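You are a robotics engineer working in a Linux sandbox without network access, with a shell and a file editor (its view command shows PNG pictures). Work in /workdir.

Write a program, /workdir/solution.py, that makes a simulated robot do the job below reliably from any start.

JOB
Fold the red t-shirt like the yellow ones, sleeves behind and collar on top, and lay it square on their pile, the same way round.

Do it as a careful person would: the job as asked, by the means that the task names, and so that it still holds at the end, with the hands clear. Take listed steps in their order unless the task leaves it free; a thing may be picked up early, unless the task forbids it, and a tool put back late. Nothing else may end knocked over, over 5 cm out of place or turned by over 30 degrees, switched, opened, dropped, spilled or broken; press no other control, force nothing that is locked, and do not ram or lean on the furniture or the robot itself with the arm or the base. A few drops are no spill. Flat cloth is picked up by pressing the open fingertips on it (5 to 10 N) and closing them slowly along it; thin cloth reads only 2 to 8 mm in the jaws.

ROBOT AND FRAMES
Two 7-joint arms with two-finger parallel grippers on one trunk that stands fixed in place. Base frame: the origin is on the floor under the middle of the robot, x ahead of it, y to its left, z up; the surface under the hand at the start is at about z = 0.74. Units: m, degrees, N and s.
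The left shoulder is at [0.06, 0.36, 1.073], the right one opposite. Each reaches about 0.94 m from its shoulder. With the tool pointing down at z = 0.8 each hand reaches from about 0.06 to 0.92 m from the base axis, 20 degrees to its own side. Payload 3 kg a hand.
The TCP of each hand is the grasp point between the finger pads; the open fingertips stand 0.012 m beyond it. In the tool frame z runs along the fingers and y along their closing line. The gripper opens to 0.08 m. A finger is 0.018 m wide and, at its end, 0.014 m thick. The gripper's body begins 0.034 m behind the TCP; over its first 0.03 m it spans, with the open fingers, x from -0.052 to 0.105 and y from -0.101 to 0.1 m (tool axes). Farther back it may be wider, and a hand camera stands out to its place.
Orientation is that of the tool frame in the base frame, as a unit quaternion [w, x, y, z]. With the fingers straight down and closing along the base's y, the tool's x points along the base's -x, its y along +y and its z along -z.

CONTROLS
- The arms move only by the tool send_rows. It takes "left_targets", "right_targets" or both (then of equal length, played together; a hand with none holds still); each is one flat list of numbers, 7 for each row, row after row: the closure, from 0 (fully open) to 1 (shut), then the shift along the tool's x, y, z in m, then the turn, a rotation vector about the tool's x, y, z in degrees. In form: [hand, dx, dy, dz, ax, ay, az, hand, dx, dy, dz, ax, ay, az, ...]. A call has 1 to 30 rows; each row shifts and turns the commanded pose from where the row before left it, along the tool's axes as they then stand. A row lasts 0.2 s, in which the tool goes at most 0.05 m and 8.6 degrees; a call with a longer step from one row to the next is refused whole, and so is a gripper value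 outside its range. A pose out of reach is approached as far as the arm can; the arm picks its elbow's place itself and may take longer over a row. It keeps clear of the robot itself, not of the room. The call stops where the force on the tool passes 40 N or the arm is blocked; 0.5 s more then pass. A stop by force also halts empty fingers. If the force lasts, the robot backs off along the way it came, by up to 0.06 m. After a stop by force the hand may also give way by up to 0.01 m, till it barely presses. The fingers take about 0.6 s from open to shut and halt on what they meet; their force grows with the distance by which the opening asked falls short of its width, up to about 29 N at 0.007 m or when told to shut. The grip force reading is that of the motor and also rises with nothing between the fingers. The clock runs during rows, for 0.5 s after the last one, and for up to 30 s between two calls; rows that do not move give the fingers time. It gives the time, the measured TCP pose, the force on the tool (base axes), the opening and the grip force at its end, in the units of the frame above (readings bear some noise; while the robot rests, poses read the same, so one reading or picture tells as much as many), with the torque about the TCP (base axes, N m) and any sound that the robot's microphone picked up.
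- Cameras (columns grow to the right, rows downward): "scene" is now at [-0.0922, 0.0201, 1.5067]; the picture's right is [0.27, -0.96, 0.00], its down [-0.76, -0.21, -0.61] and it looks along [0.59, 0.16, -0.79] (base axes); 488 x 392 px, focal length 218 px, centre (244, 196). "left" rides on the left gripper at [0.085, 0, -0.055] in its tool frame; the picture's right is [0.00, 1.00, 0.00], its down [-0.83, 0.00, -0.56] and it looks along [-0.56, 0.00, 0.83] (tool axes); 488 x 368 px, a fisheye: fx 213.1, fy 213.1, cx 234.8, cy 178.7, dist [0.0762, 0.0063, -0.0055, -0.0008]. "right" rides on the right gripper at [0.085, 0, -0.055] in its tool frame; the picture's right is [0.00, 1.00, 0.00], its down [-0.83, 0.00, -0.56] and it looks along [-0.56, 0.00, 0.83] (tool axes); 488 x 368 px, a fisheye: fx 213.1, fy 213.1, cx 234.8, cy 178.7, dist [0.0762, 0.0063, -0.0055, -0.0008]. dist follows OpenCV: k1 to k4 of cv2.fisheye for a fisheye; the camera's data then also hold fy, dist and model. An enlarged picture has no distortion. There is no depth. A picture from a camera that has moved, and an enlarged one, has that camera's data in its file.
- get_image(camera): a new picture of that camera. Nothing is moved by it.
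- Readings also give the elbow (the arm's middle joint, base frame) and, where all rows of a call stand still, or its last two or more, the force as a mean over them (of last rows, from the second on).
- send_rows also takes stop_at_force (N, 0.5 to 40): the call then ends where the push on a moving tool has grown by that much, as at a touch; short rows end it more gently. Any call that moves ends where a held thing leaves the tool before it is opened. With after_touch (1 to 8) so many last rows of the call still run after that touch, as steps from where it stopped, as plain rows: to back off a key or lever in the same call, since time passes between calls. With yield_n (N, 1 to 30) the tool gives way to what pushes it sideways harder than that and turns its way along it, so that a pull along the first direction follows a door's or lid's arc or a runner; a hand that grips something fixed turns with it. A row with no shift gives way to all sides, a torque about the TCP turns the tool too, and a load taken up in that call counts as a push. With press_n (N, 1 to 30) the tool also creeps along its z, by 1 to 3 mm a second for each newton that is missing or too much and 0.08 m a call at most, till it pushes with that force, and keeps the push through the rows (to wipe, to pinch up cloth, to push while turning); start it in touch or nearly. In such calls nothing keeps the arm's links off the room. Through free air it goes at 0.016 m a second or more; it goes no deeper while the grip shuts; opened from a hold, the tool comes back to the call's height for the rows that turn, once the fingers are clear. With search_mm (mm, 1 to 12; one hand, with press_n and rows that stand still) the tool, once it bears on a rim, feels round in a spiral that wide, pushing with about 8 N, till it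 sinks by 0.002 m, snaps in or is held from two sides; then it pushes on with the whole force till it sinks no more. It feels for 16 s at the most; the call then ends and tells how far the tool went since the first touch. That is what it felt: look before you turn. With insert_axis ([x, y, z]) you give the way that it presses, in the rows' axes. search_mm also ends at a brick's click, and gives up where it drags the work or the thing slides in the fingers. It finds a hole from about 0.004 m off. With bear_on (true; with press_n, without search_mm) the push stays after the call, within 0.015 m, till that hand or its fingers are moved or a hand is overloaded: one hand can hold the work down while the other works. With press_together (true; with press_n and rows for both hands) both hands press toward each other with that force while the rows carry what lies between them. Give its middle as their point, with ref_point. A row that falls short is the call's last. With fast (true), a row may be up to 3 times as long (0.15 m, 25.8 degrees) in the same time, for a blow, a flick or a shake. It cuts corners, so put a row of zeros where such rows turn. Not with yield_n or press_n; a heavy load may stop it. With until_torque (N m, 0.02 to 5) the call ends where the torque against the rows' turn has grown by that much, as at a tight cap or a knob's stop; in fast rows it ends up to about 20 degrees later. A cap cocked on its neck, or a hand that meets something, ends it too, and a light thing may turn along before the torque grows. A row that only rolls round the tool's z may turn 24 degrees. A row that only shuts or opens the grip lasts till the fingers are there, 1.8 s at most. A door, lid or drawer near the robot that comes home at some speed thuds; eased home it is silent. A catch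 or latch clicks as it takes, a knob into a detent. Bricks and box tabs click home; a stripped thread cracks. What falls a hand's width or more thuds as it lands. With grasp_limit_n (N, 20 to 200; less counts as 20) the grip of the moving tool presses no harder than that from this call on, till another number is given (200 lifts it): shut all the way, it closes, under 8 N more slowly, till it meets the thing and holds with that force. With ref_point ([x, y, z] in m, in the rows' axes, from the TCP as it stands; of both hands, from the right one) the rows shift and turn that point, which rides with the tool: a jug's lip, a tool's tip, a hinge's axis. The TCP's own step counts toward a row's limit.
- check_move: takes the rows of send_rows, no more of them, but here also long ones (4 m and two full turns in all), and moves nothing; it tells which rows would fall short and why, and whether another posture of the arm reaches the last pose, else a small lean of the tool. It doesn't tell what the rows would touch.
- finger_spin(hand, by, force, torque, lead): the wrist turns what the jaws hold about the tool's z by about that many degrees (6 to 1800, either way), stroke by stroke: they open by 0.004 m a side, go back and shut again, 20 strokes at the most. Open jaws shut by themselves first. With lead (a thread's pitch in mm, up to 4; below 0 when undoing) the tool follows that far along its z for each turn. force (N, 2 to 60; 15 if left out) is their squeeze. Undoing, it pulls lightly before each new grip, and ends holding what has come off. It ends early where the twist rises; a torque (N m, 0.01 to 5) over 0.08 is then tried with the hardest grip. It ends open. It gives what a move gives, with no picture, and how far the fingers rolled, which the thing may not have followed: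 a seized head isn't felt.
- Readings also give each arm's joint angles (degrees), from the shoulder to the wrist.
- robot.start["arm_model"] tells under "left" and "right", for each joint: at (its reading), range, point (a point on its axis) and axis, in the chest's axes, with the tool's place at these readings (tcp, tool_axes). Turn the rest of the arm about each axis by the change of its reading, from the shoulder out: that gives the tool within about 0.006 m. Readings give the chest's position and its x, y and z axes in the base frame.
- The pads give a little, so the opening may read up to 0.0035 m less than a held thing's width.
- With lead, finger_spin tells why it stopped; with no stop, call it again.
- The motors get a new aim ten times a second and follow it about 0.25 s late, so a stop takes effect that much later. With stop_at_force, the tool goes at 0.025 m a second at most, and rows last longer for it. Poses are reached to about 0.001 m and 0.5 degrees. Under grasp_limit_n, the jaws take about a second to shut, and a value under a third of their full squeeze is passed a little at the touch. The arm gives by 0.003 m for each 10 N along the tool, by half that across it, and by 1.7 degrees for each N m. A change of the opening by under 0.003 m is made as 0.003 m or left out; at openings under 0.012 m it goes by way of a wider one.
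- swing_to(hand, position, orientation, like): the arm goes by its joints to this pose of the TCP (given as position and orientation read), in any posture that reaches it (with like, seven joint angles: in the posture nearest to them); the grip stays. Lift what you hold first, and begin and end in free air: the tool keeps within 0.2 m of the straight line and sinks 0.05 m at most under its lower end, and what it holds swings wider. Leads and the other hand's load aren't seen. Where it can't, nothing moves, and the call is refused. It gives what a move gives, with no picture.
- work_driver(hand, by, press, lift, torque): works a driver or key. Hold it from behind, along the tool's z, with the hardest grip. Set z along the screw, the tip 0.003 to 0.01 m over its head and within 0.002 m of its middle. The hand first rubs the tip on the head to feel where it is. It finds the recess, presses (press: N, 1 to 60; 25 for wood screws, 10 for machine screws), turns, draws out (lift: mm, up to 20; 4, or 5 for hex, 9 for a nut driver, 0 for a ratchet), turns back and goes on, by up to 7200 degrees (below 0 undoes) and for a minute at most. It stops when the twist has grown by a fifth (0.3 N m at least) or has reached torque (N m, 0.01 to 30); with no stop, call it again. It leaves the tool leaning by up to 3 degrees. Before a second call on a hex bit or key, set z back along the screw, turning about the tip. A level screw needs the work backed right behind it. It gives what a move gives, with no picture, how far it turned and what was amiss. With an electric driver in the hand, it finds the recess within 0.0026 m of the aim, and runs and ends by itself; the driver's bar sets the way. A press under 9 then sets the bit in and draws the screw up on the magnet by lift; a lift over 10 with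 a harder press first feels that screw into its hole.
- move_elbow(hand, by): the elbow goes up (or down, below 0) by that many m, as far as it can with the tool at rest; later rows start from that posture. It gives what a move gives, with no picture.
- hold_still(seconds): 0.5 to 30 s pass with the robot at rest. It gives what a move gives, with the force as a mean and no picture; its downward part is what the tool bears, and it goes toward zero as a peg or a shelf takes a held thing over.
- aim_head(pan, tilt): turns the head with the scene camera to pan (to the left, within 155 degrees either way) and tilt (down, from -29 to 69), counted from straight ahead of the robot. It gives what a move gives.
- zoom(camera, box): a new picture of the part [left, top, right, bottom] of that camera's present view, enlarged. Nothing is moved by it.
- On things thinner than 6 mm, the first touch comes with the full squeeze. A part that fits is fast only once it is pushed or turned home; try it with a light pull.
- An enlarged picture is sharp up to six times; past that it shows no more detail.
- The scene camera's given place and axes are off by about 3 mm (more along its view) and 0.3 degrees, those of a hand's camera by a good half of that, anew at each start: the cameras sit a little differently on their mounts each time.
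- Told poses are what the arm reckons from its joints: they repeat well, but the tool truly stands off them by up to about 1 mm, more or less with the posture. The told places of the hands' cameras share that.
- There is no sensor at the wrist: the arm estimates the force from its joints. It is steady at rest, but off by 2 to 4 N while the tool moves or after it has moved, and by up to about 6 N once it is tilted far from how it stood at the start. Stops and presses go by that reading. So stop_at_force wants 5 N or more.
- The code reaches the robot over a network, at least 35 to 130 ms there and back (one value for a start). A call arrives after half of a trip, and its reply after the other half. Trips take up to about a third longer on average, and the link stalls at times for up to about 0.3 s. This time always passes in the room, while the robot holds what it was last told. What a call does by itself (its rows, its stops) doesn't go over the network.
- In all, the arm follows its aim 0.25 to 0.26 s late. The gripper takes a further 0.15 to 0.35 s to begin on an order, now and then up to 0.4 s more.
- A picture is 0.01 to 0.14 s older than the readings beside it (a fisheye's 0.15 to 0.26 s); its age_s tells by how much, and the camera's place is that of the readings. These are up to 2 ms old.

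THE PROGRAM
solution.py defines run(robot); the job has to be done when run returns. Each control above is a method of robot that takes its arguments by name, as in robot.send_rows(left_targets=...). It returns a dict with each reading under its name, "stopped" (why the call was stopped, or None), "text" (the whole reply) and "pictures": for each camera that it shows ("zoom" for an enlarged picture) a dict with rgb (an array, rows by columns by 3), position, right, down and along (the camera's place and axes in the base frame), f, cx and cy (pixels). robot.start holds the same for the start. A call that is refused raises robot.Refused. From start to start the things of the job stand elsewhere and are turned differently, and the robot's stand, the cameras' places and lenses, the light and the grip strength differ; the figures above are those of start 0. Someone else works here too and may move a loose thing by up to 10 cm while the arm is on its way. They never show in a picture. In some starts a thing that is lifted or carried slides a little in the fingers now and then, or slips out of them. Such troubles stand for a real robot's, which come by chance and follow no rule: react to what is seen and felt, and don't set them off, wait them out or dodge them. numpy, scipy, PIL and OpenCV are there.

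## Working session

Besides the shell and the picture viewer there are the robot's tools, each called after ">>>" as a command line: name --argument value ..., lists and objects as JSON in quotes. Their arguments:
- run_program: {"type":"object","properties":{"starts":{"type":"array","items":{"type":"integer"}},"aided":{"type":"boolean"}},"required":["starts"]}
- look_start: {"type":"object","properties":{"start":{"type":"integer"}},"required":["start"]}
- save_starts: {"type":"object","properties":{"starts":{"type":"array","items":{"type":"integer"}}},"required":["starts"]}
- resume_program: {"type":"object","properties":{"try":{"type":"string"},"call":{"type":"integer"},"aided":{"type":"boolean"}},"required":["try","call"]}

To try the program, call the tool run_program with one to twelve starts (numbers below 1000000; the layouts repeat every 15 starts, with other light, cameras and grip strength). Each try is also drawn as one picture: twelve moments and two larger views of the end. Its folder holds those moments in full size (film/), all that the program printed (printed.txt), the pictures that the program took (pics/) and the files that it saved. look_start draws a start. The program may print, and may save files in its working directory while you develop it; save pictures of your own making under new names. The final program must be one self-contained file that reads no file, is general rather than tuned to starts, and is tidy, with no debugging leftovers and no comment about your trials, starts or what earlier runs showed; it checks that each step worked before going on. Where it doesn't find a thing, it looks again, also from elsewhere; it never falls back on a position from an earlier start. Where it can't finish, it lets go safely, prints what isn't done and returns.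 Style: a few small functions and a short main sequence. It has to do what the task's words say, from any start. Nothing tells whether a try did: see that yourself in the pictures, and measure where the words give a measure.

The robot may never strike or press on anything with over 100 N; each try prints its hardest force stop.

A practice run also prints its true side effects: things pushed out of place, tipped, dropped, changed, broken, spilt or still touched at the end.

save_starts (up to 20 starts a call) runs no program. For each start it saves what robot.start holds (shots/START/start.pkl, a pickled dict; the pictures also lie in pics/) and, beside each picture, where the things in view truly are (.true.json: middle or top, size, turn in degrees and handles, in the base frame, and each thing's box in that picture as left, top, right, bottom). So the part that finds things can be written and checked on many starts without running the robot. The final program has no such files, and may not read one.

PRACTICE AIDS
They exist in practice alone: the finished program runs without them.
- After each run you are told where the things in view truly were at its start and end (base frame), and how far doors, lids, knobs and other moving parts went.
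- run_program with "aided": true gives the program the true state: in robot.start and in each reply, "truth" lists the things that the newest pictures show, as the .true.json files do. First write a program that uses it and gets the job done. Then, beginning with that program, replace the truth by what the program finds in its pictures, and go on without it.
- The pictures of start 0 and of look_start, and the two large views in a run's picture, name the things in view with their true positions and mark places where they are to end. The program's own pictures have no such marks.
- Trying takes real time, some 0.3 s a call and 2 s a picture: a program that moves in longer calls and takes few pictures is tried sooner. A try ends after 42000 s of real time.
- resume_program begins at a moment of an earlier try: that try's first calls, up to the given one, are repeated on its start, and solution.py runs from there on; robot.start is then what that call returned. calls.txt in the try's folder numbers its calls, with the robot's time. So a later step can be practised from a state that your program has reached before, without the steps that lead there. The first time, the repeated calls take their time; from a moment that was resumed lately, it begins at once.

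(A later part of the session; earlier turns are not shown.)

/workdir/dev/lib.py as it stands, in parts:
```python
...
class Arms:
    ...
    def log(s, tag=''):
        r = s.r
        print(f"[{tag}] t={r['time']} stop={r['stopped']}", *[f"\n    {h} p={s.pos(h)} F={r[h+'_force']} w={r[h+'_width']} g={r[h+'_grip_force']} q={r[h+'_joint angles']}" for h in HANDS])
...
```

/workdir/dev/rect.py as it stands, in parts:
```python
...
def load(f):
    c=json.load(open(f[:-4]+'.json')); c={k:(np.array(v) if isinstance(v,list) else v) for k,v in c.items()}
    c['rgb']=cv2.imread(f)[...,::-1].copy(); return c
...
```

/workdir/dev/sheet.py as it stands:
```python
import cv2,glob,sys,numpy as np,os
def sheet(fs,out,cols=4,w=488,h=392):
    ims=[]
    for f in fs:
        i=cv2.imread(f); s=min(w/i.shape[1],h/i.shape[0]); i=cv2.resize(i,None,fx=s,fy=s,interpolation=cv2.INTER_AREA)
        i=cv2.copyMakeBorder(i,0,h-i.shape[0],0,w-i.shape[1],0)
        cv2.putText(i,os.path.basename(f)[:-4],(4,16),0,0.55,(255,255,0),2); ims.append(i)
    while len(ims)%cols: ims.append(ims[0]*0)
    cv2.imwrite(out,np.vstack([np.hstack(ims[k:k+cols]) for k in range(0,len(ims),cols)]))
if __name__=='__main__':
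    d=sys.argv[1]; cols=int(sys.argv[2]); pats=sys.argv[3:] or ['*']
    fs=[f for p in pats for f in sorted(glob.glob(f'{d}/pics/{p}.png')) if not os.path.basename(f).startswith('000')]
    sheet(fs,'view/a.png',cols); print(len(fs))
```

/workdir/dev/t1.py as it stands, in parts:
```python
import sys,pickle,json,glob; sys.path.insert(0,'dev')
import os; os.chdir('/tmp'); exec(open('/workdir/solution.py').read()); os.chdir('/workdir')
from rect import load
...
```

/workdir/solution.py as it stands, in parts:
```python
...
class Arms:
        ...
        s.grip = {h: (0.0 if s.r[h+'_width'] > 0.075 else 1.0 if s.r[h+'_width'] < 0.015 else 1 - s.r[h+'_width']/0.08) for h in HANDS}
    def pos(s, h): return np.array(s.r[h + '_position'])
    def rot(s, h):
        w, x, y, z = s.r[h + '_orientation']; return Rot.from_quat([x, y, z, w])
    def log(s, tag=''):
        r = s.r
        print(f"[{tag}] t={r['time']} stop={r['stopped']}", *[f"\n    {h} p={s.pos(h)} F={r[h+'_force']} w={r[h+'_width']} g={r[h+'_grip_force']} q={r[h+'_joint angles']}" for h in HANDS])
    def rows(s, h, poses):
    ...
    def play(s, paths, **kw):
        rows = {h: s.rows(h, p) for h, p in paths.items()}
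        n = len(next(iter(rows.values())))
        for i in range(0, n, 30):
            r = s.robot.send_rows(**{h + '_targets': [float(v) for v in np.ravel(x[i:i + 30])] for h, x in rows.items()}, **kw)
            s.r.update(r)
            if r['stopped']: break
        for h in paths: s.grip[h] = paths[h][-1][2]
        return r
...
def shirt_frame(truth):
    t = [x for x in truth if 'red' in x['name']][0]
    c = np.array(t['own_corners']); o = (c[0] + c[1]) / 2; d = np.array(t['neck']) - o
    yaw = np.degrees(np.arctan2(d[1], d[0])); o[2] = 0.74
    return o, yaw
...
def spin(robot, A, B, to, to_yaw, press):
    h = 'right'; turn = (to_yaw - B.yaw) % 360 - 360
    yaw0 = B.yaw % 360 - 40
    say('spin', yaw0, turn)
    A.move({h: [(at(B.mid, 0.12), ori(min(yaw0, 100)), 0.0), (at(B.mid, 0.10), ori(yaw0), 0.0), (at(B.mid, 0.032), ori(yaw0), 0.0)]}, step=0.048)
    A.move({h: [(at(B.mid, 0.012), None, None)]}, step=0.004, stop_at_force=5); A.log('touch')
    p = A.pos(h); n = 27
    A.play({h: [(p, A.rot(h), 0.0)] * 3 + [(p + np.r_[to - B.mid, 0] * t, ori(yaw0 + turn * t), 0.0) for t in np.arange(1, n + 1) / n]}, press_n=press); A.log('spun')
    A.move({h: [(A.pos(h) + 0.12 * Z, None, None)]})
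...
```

View /workdir/view/a.png

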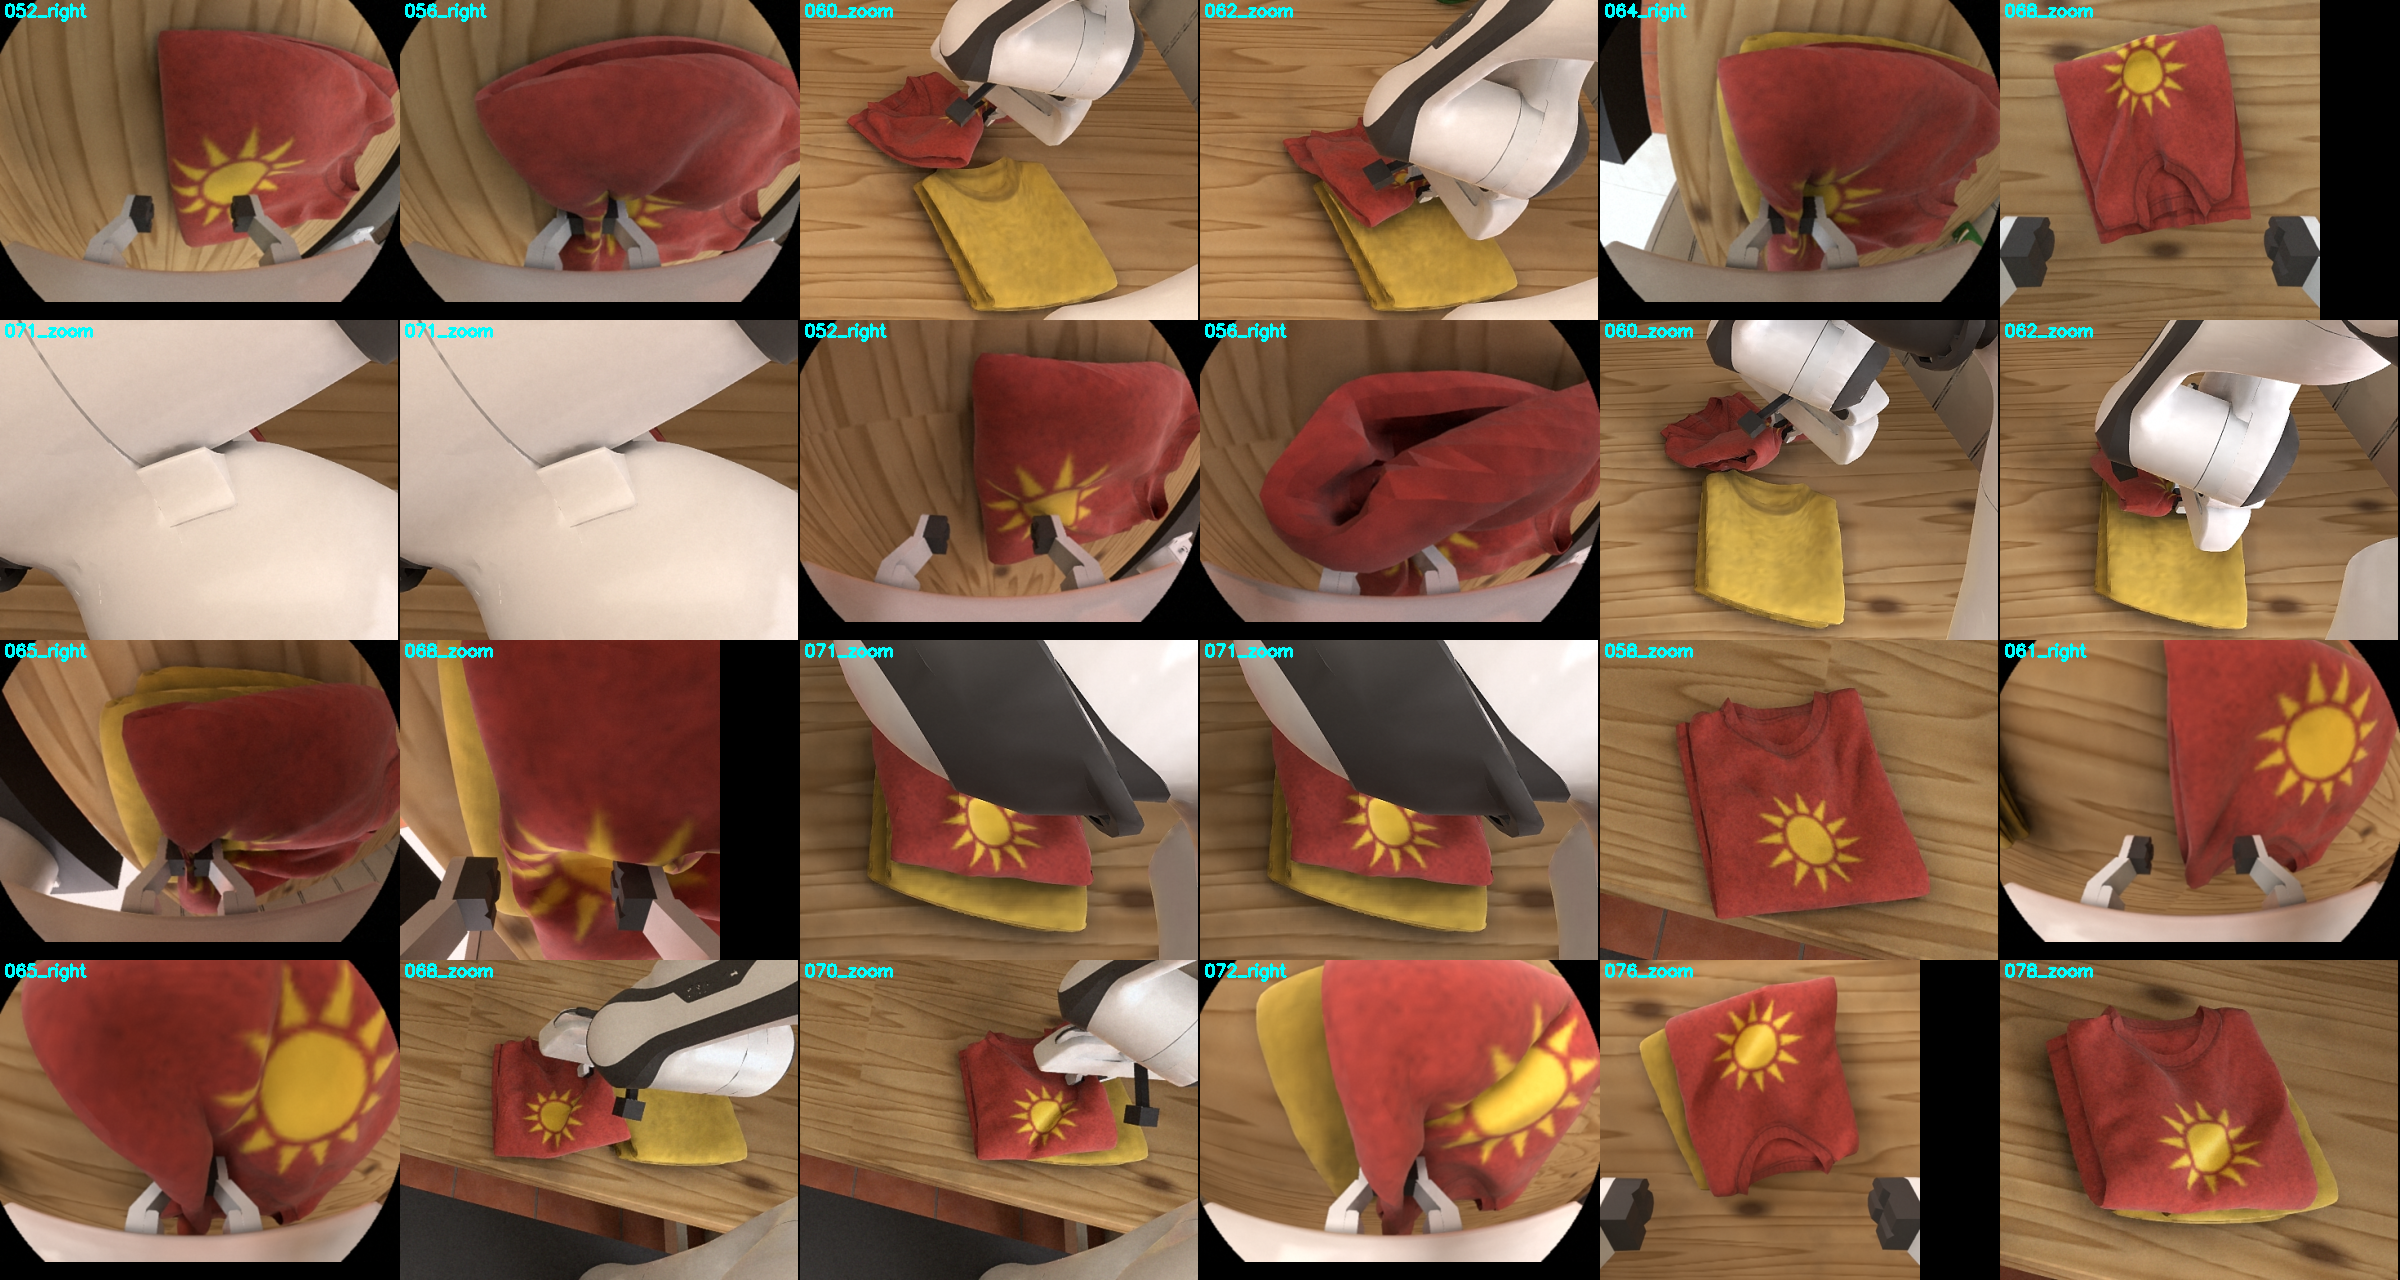

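```bash
cd /workdir; python3 - <<'E'
import pickle,re,glob,numpy as np
s=pickle.load(open('shots/0/start.pkl','rb'))
m=s['arm_model']['right']
print(m.keys() if isinstance(m,dict) else type(m))
for j in m['joints']: print(j)
print(m['tcp'],m['tool_axes'])
for d in ['6','4','10','8','14','1','3']:
    t=open(f'runs/007_start{d}/log.txt').read()
    print('==',d)
    for i,x in enumerate(re.finditer(r'\[(\w+)\] t=([\d.]+).*?\n\s+left p=\[(.*?)\].*?q=\[(.*?)\].*?\n\s+right p=\[(.*?)\].*?q=\[(.*?)\]',t)):
        g=x.groups(); f=lambda s:' '.join('%4d'%float(v) for v in s.split(',')); p=lambda s:' '.join('%5.2f'%float(v) for v in s.split())
        if i in(0,2,3,5,9) : print(f'{g[0][:5]:5s} {g[1]:>5s} L {p(g[2])} |{f(g[3])}  R {p(g[4])} |{f(g[5])}')
E
```

```text
dict_keys(['at', 'range', 'point', 'axis', 'slides', 'tcp', 'tool_axes'])Traceback (most recent call last):
  File "<stdin>", line 5, in <module>
KeyError: 'joints'
```

```bash
cd /workdir; python3 - <<'E'
import pickle,re,glob,numpy as np
s=pickle.load(open('shots/0/start.pkl','rb'))
m=s['arm_model']['right']
for k in m: print(k,m[k])
for d in ['6','4','10','8','14','1','3']:
    t=open(f'runs/007_start{d}/log.txt').read()
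    print('==',d)
    for i,x in enumerate(re.finditer(r'\[(\w+)\] t=([\d.]+).*?\n\s+left p=\[(.*?)\].*?q=\[(.*?)\].*?\n\s+right p=\[(.*?)\].*?q=\[(.*?)\]',t)):
        g=x.groups(); f=lambda s:' '.join('%4d'%float(v) for v in s.split(',')); p=lambda s:' '.join('%5.2f'%float(v) for v in s.split())
        if i in(0,2,3,5,9) : print(f'{g[0][:5]:5s} {g[1]:>5s} L {p(g[2])} |{f(g[3])}  R {p(g[4])} |{f(g[5])}')
E
```

```text
at [9.75, 14.69, 4.59, 104.32, -1.33, 61.03, 14.82]
range [[-164.0, 164.0], [-99.0, 99.0], [-164.0, 164.0], [6.0, 174.0], [-164.0, 164.0], [-33.0, 179.0], [-209.0, 119.0]]
point [[0.06, -0.36, 0.0], [0.06, -0.36, 0.0], [0.139, -0.3464, 0.3057], [0.2162, -0.3265, 0.2848], [0.5801, -0.2321, 0.1711], [0.5801, -0.2321, 0.1711], [0.6652, -0.2095, 0.0641]]
axis [[0.0, 0.0, 1.0], [-0.1694, 0.9856, 0.0], [0.2499, 0.0429, 0.9673], [-0.2451, 0.9693, 0.0203], [0.8458, 0.224, -0.4842], [-0.256, 0.9667, 0.0], [0.0002, 0.0001, -1.0]]
slides [False, False, False, False, False, False, False]
tcp [0.6652, -0.2095, -0.0359]
tool_axes [[-1.0, -0.0003, -0.0002], [-0.0003, 1.0, 0.0001], [0.0002, 0.0001, -1.0]]
== 6
pinch   8.1 L  0.63  0.27  0.75 |  10   36   -1  119    0   24   47  R  0.33  0.15  0.76 |  47   38   13  117  -18   26   67
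relea  14.9 L  0.64  0.03  0.88 |  17   33   13  100  -10   47   12  R  0.35  0.04  0.88 |  32    9   20  138   -7   32   52
pinch  25.0 L  0.36 -0.11  0.75 |  35   37   19  121  -28   25   83  R  0.68 -0.14  0.76 |  18   46    0   99   -1   34   43
relea  31.7 L  0.35 -0.00  0.89 |  17    4   33  144   -4   31   62  R  0.63  0.09  0.89 |  26   43   14   81  -12   56    6
relea  55.2 L  0.33  0.08  0.89 |  -3  -12   53  159   29   26  -59  R  0.35 -0.05  0.90 |   9   -3   37  153   13   26  -61
== 4
pinch   7.8 L  0.65  0.19  0.75 |  16   41    0  109    0   28   37  R  0.33  0.17  0.75 |  45   40   15  113  -21   28   87
relea  14.2 L  0.62 -0.02  0.88 |  21   35   14   98  -11   48   -1  R  0.32  0.09  0.88 |  35   14   23  133  -10   33   78
pinch  24.7 L  0.28 -0.09  0.75 |  39   31   19  133  -32   18   77  R  0.57 -0.22  0.76 |  15   32    0  128    1   19   55
relea  36.2 L  0.30  0.03  0.90 | -55   27   93  160  -38   15   62  R  0.60  0.02  0.90 |  33   39    7   84  -17   72   26
relea  59.7 L  0.34  0.10  0.89 | -66   38   97  156  -55   41  -21  R  0.32 -0.04  0.90 |  32   -4   19  156   10   24  -36
== 10
pinch   8.3 L  0.64  0.20  0.75 |  12   39    2  114   -3   26   46  R  0.33  0.14  0.75 |  46   37   13  119  -18   24   76
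relea  15.5 L  0.61 -0.04  0.89 |  21   35   17   95  -13   50   10  R  0.33  0.02  0.89 |  31    4   23  143   -2   32   60
pinch  26.0 L  0.32 -0.12  0.75 |  37   36   21  123  -31   25   82  R  0.62 -0.21  0.75 |  16   36   -1  118    1   24   47
relea  33.9 L  0.32 -0.01  0.88 |  15    4   38  146   -5   29   56  R  0.61  0.03  0.89 |  23   34   13   98   -9   48   12
relea  61.9 L  0.34  0.06  0.89 |  11   -6   37  162   -8   10  -36  R  0.33 -0.06  0.89 |  58   -5  -14  161  -29   13  -16
== 8
pinch   7.7 L  0.58  0.23  0.75 |  13   32    0  128   -1   18   52  R  0.27  0.12  0.75 |  49   32   13  129  -21   19   74
relea  14.1 L  0.59 -0.01  0.88 |  20   30   15  106  -10   45   18  R  0.29  0.00  0.88 |  31    0   26  151    0   29   51
pinch  24.3 L  0.30 -0.15  0.75 |  41   38   21  119  -30   26   91  R  0.62 -0.20  0.75 |  15   36    0  118   -1   24   42
relea  30.9 L  0.29 -0.02  0.89 |  21    1   38  147   -2   31   67  R  0.57  0.05  0.89 |  24   31   16  103  -11   46    9
relea  53.5 L  0.32  0.05  0.89 | -10  -11   64  156   27   27  -54  R  0.34 -0.08  0.90 |  10   -9   37  158   20   26  -67
== 14
pinch   7.4 L  0.62  0.24  0.75 |  10   36    0  119   -1   24   42  R  0.31  0.17  0.76 |  50   39   13  115  -18   27   79
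relea  18.6 L  0.60  0.00  0.90 |  18   29   16  105  -11   47    7  R  0.31  0.06  0.90 |  36    6   22  139   -3   35   63
pinch  28.9 L  0.30 -0.09  0.76 |  36   32   21  131  -34   20   84  R  0.61 -0.18  0.76 |  20   37   -2  117    2   24   49
relea  35.8 L  0.30  0.03  0.90 | -54   27   92  160  -47   13   79  R  0.60  0.06  0.90 |  37   43    5   77  -18   73   19
relea  55.1 L  0.34  0.11  0.89 | -71   31  101  161  -74   33    2  R  0.34 -0.03  0.89 |  43    0    4  156  -25   14  -16
== 1
pinch   7.6 L  0.62  0.22  0.75 |  12   36    0  119   -1   23   38  R  0.30  0.19  0.75 |  51   40   13  112  -19   28   87
relea  14.1 L  0.59  0.01  0.88 |  17   29   16  109  -11   43    1  R  0.29  0.11  0.88 |  42   14   20  132   -9   34   78
pinch  24.4 L  0.26 -0.07  0.75 |  38   30   21  137  -36   17   83  R  0.55 -0.19  0.75 |  21   31   -2  130    3   18   55
relea  31.5 L  0.27  0.04  0.89 |  13   -9   45  158   14   29   38  R  0.57  0.05  0.89 |  28   30   11  103   -8   46   20
relea  52.7 L  0.34  0.11  0.90 | -78   22  111  160  -33   30  -34  R  0.33 -0.02  0.89 |  26   -2   25  153    7   24  -37
== 3
pinch   8.2 L  0.56  0.25  0.75 |   7   30    3  132   -7   17   58  R  0.26  0.13  0.75 |  52   33   12  127  -19   20   72
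relea  15.5 L  0.58  0.01  0.89 |  14   27   21  110  -13   44   20  R  0.28  0.02  0.89 |  35    0   23  149    0   30   50
pinch  27.1 L  0.30 -0.13  0.75 |  35   37   25  123  -36   26   96  R  0.62 -0.16  0.75 |  19   38    0  116    0   25   43
relea  33.8 L  0.29 -0.02  0.90 |  10   -1   48  148    2   33   63  R  0.57  0.07  0.90 |  26   31   15  100  -10   49    8
relea  55.5 L  0.33  0.07  0.90 |  30   -7   13  160  -64   15   22  R  0.35 -0.07  0.89 |  47   -3  -11  157  -80    7   15
```

```bash
cd /workdir; python3 - <<'E'
import sys,glob; sys.path.insert(0,'dev')
from sheet import sheet
fs=[]
for s in [6,10,1,4]:
    z=[f for f in sorted(glob.glob(f'runs/007_start{s}/pics/*.png')) if 30<=int(f.split('/')[-1][:3])<=45 and 'scene' not in f]
    print(s,[f.split('/')[-1] for f in z])
    fs+=[z[0]]+z[2:7]
sheet(fs,'view/a.png',6,380,300)
E
```

```text
6 ['030_zoom.png', '032_left.png', '033_right.png', '037_zoom.png', '038_zoom.png', '041_left.png', '043_left.png']
10 ['030_zoom.png', '032_left.png', '033_right.png', '037_zoom.png', '038_zoom.png', '041_left.png', '043_left.png']
1 ['030_zoom.png', '032_left.png', '033_right.png', '037_zoom.png', '038_zoom.png', '040_left.png', '043_left.png']
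4 ['030_zoom.png', '032_left.png', '033_right.png', '037_zoom.png', '038_zoom.png', '041_left.png', '043_left.png']
```

View /workdir/view/a.png

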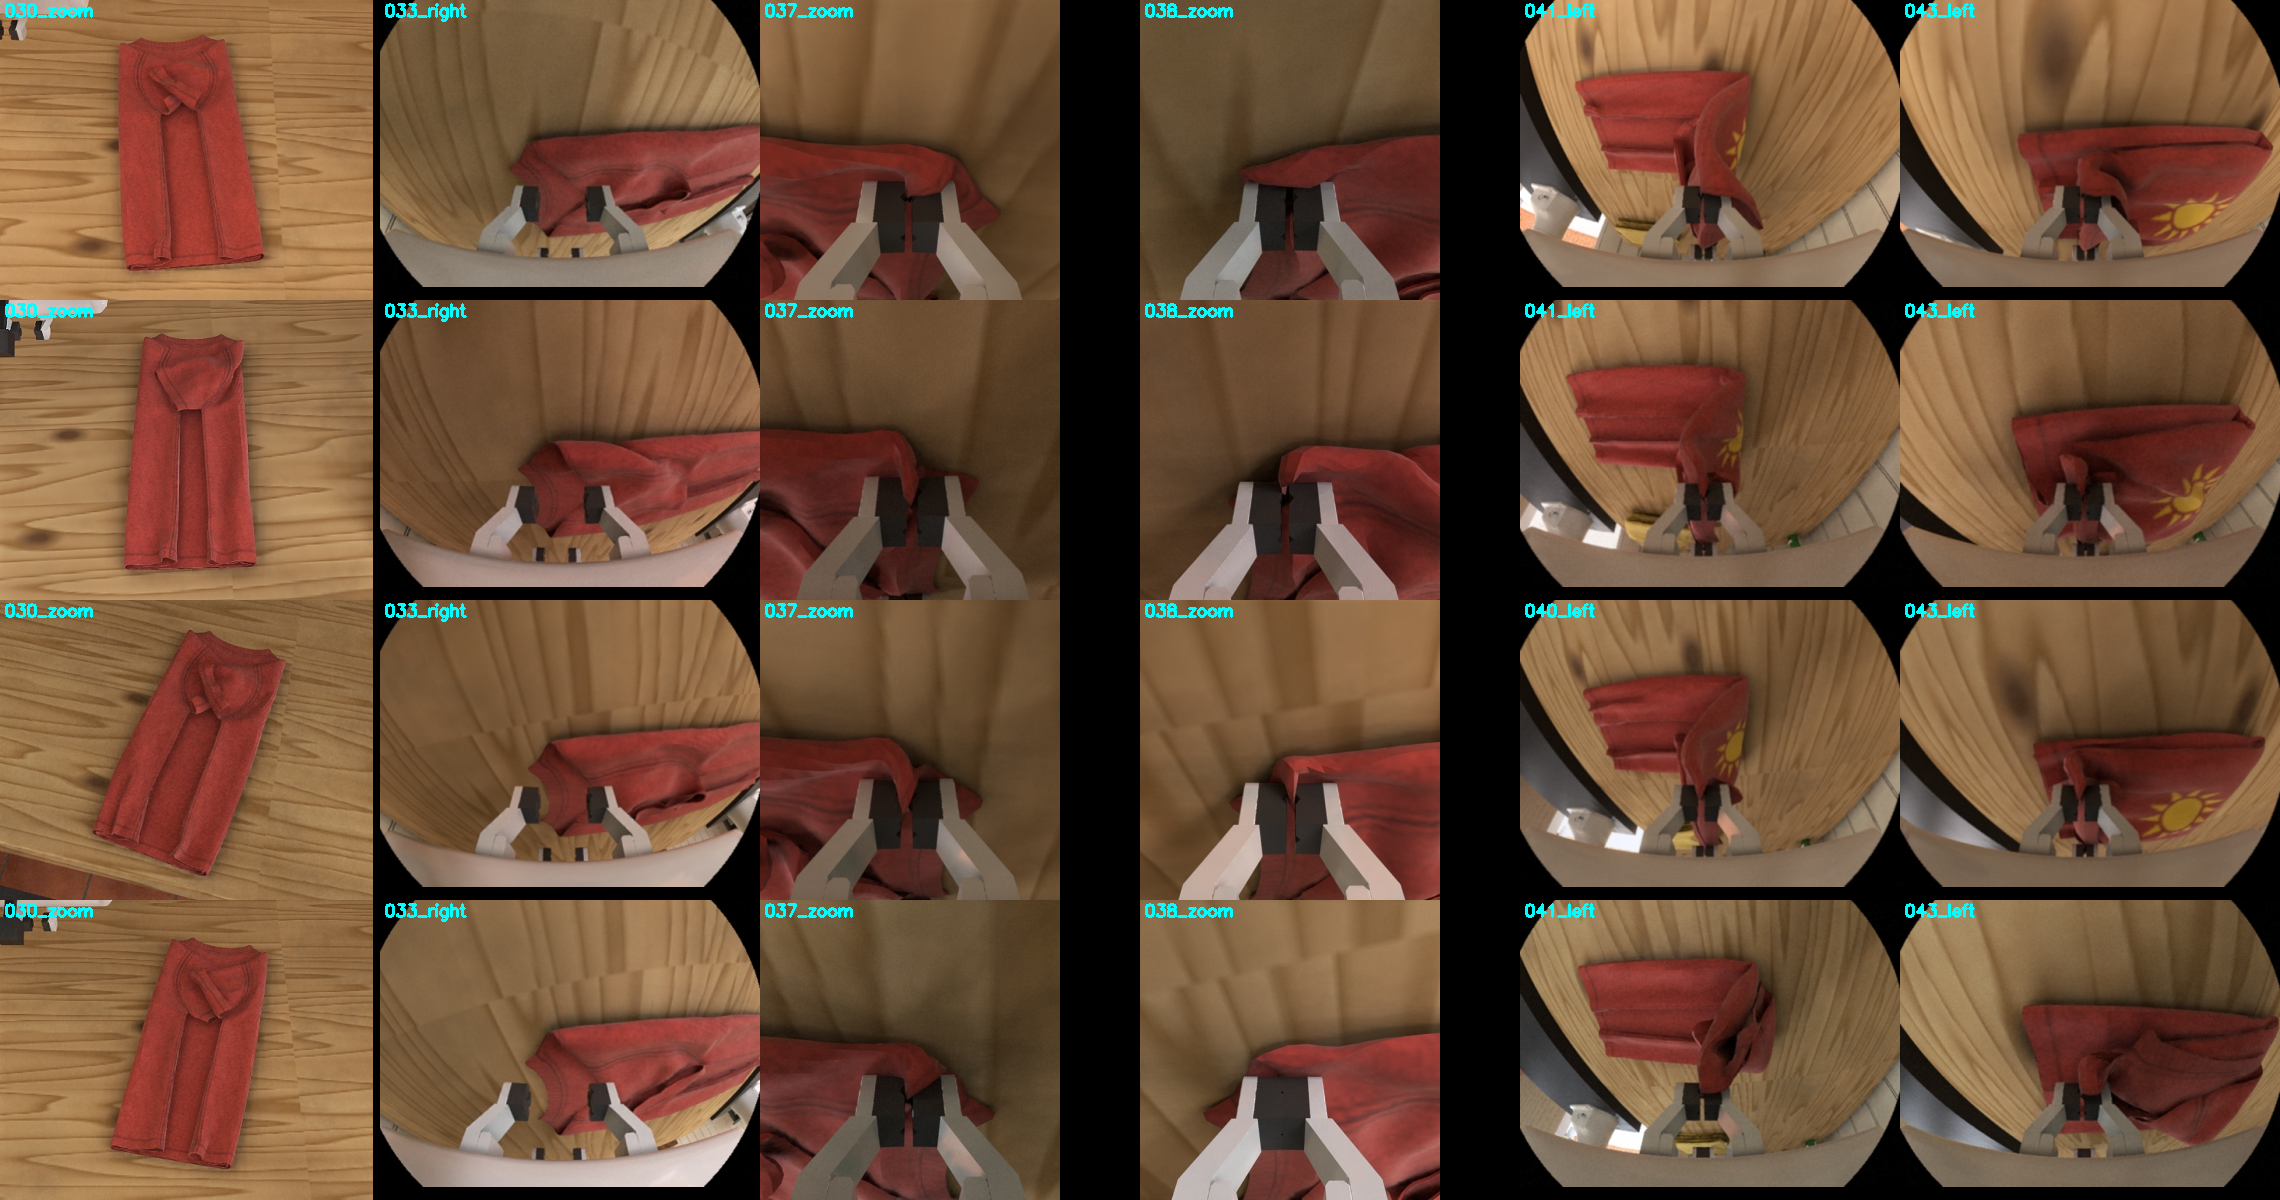

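```bash
cd /workdir; ls runs/007_start12/pics | tail -8; grep -A2 -E 'touch|spun|entry|laid' runs/007_start1/log.txt | grep -v left | cut -c1-170; tail -6 runs/007_start1/log.txt | grep -v left | cut -c1-170; python3 - <<'E'
import sys,glob; sys.path.insert(0,'dev')
from sheet import sheet
z=sorted(glob.glob(f'runs/007_start12/pics/*_zoom.png'))
z3=sorted(glob.glob(f'runs/007_start3/pics/0[45]*_zoom.png'))
sheet([z[-2],'shots/0/pics/000_right.png']+z3[-2:],'view/a.png',4)
E
```

```text
063_zoom.json
063_zoom.png
066_right.json
066_right.png
070_zoom.json
070_zoom.png
072_zoom.json
072_zoom.png
[touch] t=62.9 real=1860 stop=stopped in row 5 (right hand): the force on the tool changed by as much as was asked; the commanded pose now lies on the row's line, as far 
    right p=[0.4488 0.0261 0.7629] F=[0.6, -1.1, 2.6] w=0.08 g=0.0 q=[19.2, 35.8, 22.7, 123.8, -30.8, 26.2, -68.9]
[spun] t=69.5 real=2243 stop=None 
    right p=[ 0.3314 -0.0857  0.7618] F=[1.6, 0.4, 3.7] w=0.08 g=0.5 q=[52.2, 19.5, -3.3, 155.7, 15.6, 4.3, 57.6]
--
[entry] t=85.0 real=2615 stop=None 
    right p=[ 0.3664 -0.2695  0.8429] F=[2.1, 0.0, -0.9] w=0.0067 g=20.4 q=[48.9, -7.9, -35.8, 171.0, 2.0, 14.5, 6.5]
[laid] t=88.3 real=2765 stop=None 
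    right p=[ 0.4181 -0.4617  0.8062] F=[0.9, 1.3, 0.0] w=0.007 g=21.2 q=[37.3, 14.0, -46.3, 155.8, 42.3, 22.1, -64.9]
[laid] t=88.3 real=2765 stop=None 
    right p=[ 0.4181 -0.4617  0.8062] F=[0.9, 1.3, 0.0] w=0.007 g=21.2 q=[37.3, 14.0, -46.3, 155.8, 42.3, 22.1, -64.9]
[released] t=92.3 real=2897 stop=None 
    right p=[ 0.4311 -0.5036  0.9265] F=[1.3, -0.4, 0.5] w=0.0298 g=0.0 q=[33.6, -17.6, -58.5, 152.9, -17.1, 41.2, -26.0]
```

View /workdir/view/a.png

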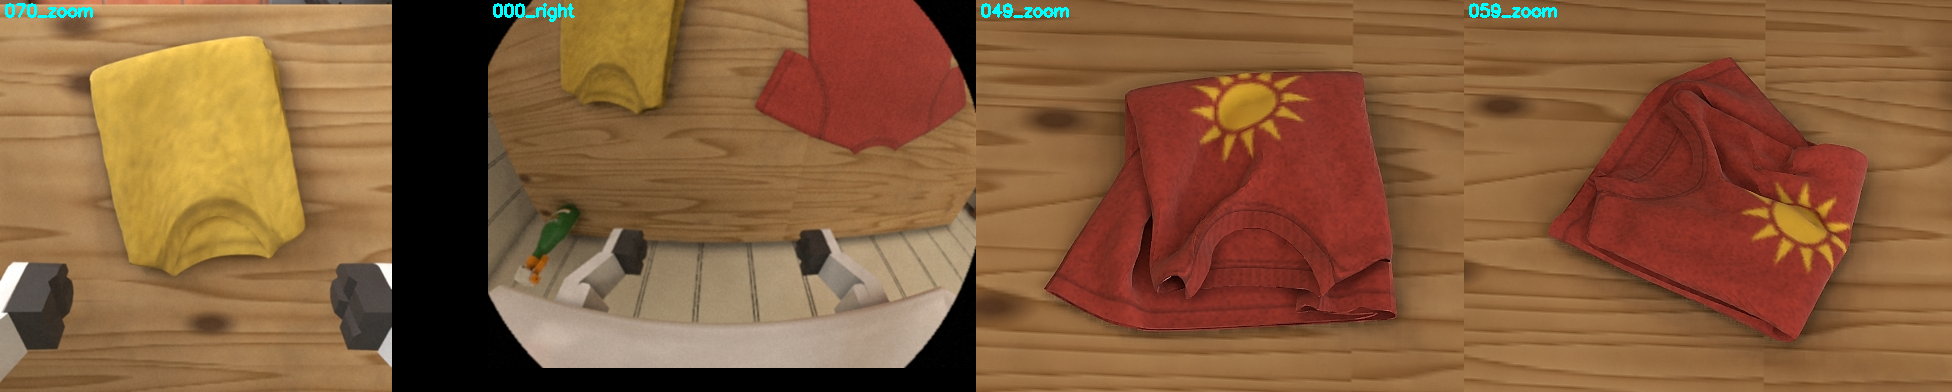

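```bash
cd /workdir; cat > dev/main.py <<'E'
"""Fold the red t-shirt like the yellow ones and lay it square on their pile.

The shirt lies on its front. Both hands fold its sides in and its collar over onto its hem.
The right hand then turns the bundle round on the table and draws it up onto the pile.
Places are (x, y) in the base frame, heights count from the table, angles are in degrees.
"""
from collections import namedtuple

import cv2
import numpy as np
from scipy.spatial.transform import Rotation

TABLE = 0.74
SHOULDER = {"left": np.array([0.06, 0.36]), "right": np.array([0.06, -0.36])}
SIDE = {"left": 1, "right": -1}
REACH = (0.44, 0.76)  # easy distances of an upright hand from its shoulder, seen from above
WRIST = 0.21          # from the TCP to the wrist
FINGERTIP = 0.012     # from the TCP to the fingertips
OPEN = 0.08
UPRIGHT = np.zeros(2)

# lean points to where the wrist leans, and is as long as the angle by which it does.
Pose = namedtuple("Pose", "xy height yaw lean opening")
# A hand's hold on an edge: out points away from the cloth, along the fingers' closing line.
Grip = namedtuple("Grip", "edge out yaw lean")
# The outer finger starts so far inside the edge, and travels so far toward the inner one.
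Pinch = namedtuple("Pinch", "inside gather thickness force")

FLAT_PINCH = Pinch(0.006, 0.033, 0.003, 7)
SHOULDER_PINCH = Pinch(0.005, 0.034, 0.005, 7)
BUNDLE_PINCH = Pinch(-0.006, 0.05, 0.008, 9)
SH = dict(inset=0.02, dip=5, lean=8, end=0.04, short=0.03)
OPT = dict(pinch={}, spin=10, turn="press", nudge=6)


class NotDone(Exception):
    """The job cannot be finished."""


def unit(angle):
    return np.array([np.cos(np.radians(angle)), np.sin(np.radians(angle))])


def heading(vector):
    return np.degrees(np.arctan2(vector[1], vector[0]))


def wrap(angle, period=360):
    return (angle + period / 2) % period - period / 2


def turned(vector, angle):
    return np.linalg.norm(vector) * unit(heading(vector) + angle)


# ---------------------------------------------------------------- moving

def position(pose):
    return np.append(pose.xy, TABLE + pose.height)


def orientation(yaw, lean):
    tilt = Rotation.from_rotvec([-lean[1], lean[0], 0], degrees=True)
    return tilt * Rotation.from_euler("yz", [180, yaw], degrees=True)


def distance(a, b):
    return np.linalg.norm(position(a) - position(b))


def row(a, b):
    """The row of send_rows that leads from one pose to the next."""
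    back = orientation(a.yaw, a.lean).inv()
    turn = (back * orientation(b.yaw, b.lean)).as_rotvec(degrees=True)
    return [np.clip(1 - b.opening / OPEN, 0, 1), *back.apply(position(b) - position(a)), *turn]


def easy_lean(hand, xy, toward):
    """A lean along the given line that keeps the wrist at an easy distance from its shoulder."""
    def strain(angle):
        span = np.linalg.norm(xy + WRIST * np.sin(np.radians(angle)) * unit(toward) - SHOULDER[hand])
        return abs(span - np.clip(span, *REACH)) + 1e-4 * abs(angle)
    return min(range(-18, 19), key=strain) * unit(toward)


class Arms:
    """The two arms, moved through lists of poses."""

    def __init__(self, robot):
        self.robot, self.readings = robot, dict(robot.start)
        self.aim = {hand: Pose(None, None, 0, UPRIGHT, OPEN) for hand in SIDE}

    def pose(self, hand):
        """The measured pose, with the opening last asked for."""
        x, y, z = self.readings[hand + "_position"]
        tool = Rotation.from_quat(np.roll(self.readings[hand + "_orientation"], -1))
        up = tool.apply([0, 0, -1])
        lean = np.degrees(np.arccos(min(up[2], 1))) * unit(heading(up))
        aim = self.aim[hand]
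        yaw = aim.yaw - (orientation(aim.yaw, lean).inv() * tool).as_rotvec(degrees=True)[2]
        return Pose(np.array([x, y]), z - TABLE, yaw, lean, aim.opening)

    def holds(self, hand):
        return self.aim[hand].opening == 0 and self.readings[hand + "_width"] > 0.001

    def move(self, ways, step=0.045, **options):
        """Take each hand through its poses, in step with the other. False if cut short."""
        paths = {hand: [self.pose(hand)] for hand in ways}
        for goals in zip(*ways.values()):
            legs = [(path[-1], goal) for path, goal in zip(paths.values(), goals)]
            count = 1 + int(max(max(distance(a, b) / step, np.hypot(b.yaw - a.yaw, np.linalg.norm(b.lean - a.lean)) / 7.5)
                                for a, b in legs))
            for path, (a, b) in zip(paths.values(), legs):
                path += [Pose(*((1 - t) * p + t * q for p, q in zip(a, b))) for t in np.linspace(0, 1, count + 1)[1:]]
        for first in range(0, len(path) - 1, 30):
            if not self.play({hand: path[first:first + 31] for hand, path in paths.items()}, options):
                return False
        return True

    def play(self, paths, options):
        targets = {hand + "_targets": [float(v) for a, b in zip(path, path[1:]) for v in row(a, b)]
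                   for hand, path in paths.items()}
        self.readings.update(self.robot.send_rows(**targets, **options))
        self.aim.update({hand: path[-1] for hand, path in paths.items()})
        slack = 0.04 if "press_n" in options else 0.012
        return not self.readings["stopped"] and all(distance(self.pose(hand), self.aim[hand]) < slack for hand in paths)

    def progress(self, ways):
        """The number of the pose in these ways at which the hands stand."""
        return int(np.argmin(np.sum([[distance(self.pose(hand), pose) for pose in way] for hand, way in ways.items()], 0)))


def let_go(arms, directions, opening=0.02, sweep=0.04):
    """Open a little, stroke the pinched pleat out in the given direction, and rise."""
    ways = {}
    for hand, direction in directions.items():
        here = arms.pose(hand)._replace(opening=opening)
        ways[hand] = [here._replace(xy=here.xy + share * sweep * unit(direction)) for share in (0, 0, 0.25, 0.5, 0.75, 1)]
        ways[hand].append(ways[hand][-1]._replace(height=here.height + 0.08))
    arms.move(ways)


def park(arms):
    """Lift both hands clear of the cloth and out of the head camera's view."""
    now = {hand: arms.pose(hand) for hand in SIDE}
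    middle = (now["left"].xy[1] + now["right"].xy[1]) / 2
    ways, homes = {}, {}
    for hand, side in SIDE.items():
        x, y = now[hand].xy
        apart = np.array([max(x, 0.4), middle + side * max(side * (y - middle), 0.12)])
        homes[hand] = Pose(np.array([0.6, side * 0.32]), 0.27, 0, UPRIGHT, max(now[hand].opening, 0.02))
        ways[hand] = [now[hand]._replace(xy=apart, height=max(now[hand].height, 0.16)), homes[hand]]
    arrived = arms.move(ways)
    for hand, home in homes.items():
        joints = np.abs(arms.readings[hand + "_joint angles"])
        if not arrived or joints[[0, 2, 4]].max() > 60:
            quaternion = np.roll(orientation(home.yaw, home.lean).as_quat(), 1)
            arms.readings.update(arms.robot.swing_to(hand=hand, position=position(home).tolist(),
                                                     orientation=quaternion.tolist(), like=[0, 5, 0, 120, 0, 55, 0]))
            arms.aim[hand] = home


# ---------------------------------------------------------------- seeing

def project(picture, xy, height):
    """The pixels at which these places show in a picture."""
    ray = np.concatenate([xy, np.full(xy.shape[:-1] + (1,), TABLE + height)], -1) - picture["position"]
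    x, y, z = (ray @ picture[axis] for axis in ("right", "down", "along"))
    if "dist" in picture:
        radius = np.hypot(x, y) + 1e-12
        angle = np.arctan2(radius, z)
        scale = angle * np.polyval([*picture["dist"][::-1], 1], angle ** 2) / radius
    else:
        scale = 1 / np.maximum(z, 1e-6)
    return np.stack([picture["cx"] + picture["f"] * scale * x, picture["cy"] + picture["f"] * scale * y], -1)


def colour_mask(rgb, colour):
    r, g, b = cv2.split(cv2.GaussianBlur(rgb.astype(np.float32), (0, 0), 0.8) + 2)
    if colour == "red":
        return (r * b > 1.35 * g * g) & (g < 0.56 * r)
    return (r * b < 0.68 * g * g) & (b < 0.55 * g) & (g < r)


def plan_view(picture, colour, centre, half, height, cell=0.001):
    """Seen from above on a square grid: where the colour is, and what the picture covers."""
    ticks = np.arange(-half, half + cell / 2, cell)
    pixels = project(picture, np.dstack(np.meshgrid(ticks, ticks)) + centre, height).astype(np.float32)
    seen = np.all((pixels > 1) & (pixels < np.array(picture["rgb"].shape[1::-1]) - 2), -1)
    if "dist" in picture:  # leave out the gripper and the lens's rim
        offset = (pixels - [picture["cx"], picture["cy"]]) / picture["f"]
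        seen &= (offset[..., 1] < 0.22) & (np.linalg.norm(offset, axis=-1) < 1.05)
    mask = cv2.remap(colour_mask(picture["rgb"], colour).astype(np.float32), pixels, None, cv2.INTER_LINEAR)
    return (mask > 0.5) & seen, seen


def outline(picture, colour, centre, half, height, cell=0.001):
    """The outline of the largest patch of a colour, or None if none is as large as a garment."""
    mask = plan_view(picture, colour, centre, half, height, cell)[0].astype(np.uint8)
    mask = cv2.morphologyEx(mask, cv2.MORPH_OPEN, np.ones((3, 3), np.uint8))
    contours = cv2.findContours(mask, cv2.RETR_EXTERNAL, cv2.CHAIN_APPROX_NONE)[0]
    contours = [contour for contour in contours if cv2.contourArea(contour) * cell ** 2 > 0.012]
    return max(contours, key=cv2.contourArea)[:, 0] * cell + centre - half if contours else None


def look(robot, camera, colour, height):
    """Find a colour in a camera's view, and trace its outline in an enlarged picture."""
    picture = robot.get_image(camera=camera)["pictures"][camera]
    points = outline(picture, colour, np.array([0.6, -0.1]), 0.75, height, 0.004)
    if points is None:
        return None
    pixels = project(picture, points, height)
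    box = *np.maximum(pixels.min(0) - 12, 0), *np.minimum(pixels.max(0) + 12, picture["rgb"].shape[1::-1])
    enlarged = robot.zoom(camera=camera, box=[int(v) for v in box])["pictures"]["zoom"]
    return outline(enlarged, colour, (points.min(0) + points.max(0)) / 2, np.ptp(points, axis=0).max() / 2 + 0.04, height)


def find(arms, colour, height):
    """Look for a garment with the head camera, turning the head if it doesn't show."""
    for pan in (None, 0, -35, 35):
        if pan is not None:
            park(arms)
            arms.robot.aim_head(pan=pan, tilt=55)
        points = look(arms.robot, "scene", colour, height)
        if points is not None:
            return points
    raise NotDone(f"no {colour} t-shirt is in sight")


def look_down(arms, xy, colour, height):
    """Look at a garment from straight above with the right hand's camera."""
    for _ in range(3):
        arms.move({"right": [Pose(xy + [0.05, 0], height + 0.24, 0, np.array([25, 0]), OPEN)]})
        points = look(arms.robot, "right", colour, height)
        seen = find(arms, colour, height) if points is None else points
        middle = (seen.min(0) + seen.max(0)) / 2
        if points is not None and np.linalg.norm(middle - xy) < 0.04:
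            return points
        xy = middle
    raise NotDone(f"the {colour} t-shirt can't be seen from above")


def hull(points):
    corners = cv2.convexHull(points.astype(np.float32))[:, 0].astype(float)
    return np.vstack([np.linspace(a, b, 1 + int(1000 * np.linalg.norm(b - a)), endpoint=False)
                      for a, b in zip(corners, np.roll(corners, -1, 0))])


class Shape:
    """A garment's outline in its own axes: u runs toward the collar and v to the left of that."""

    def __init__(self, points, about):
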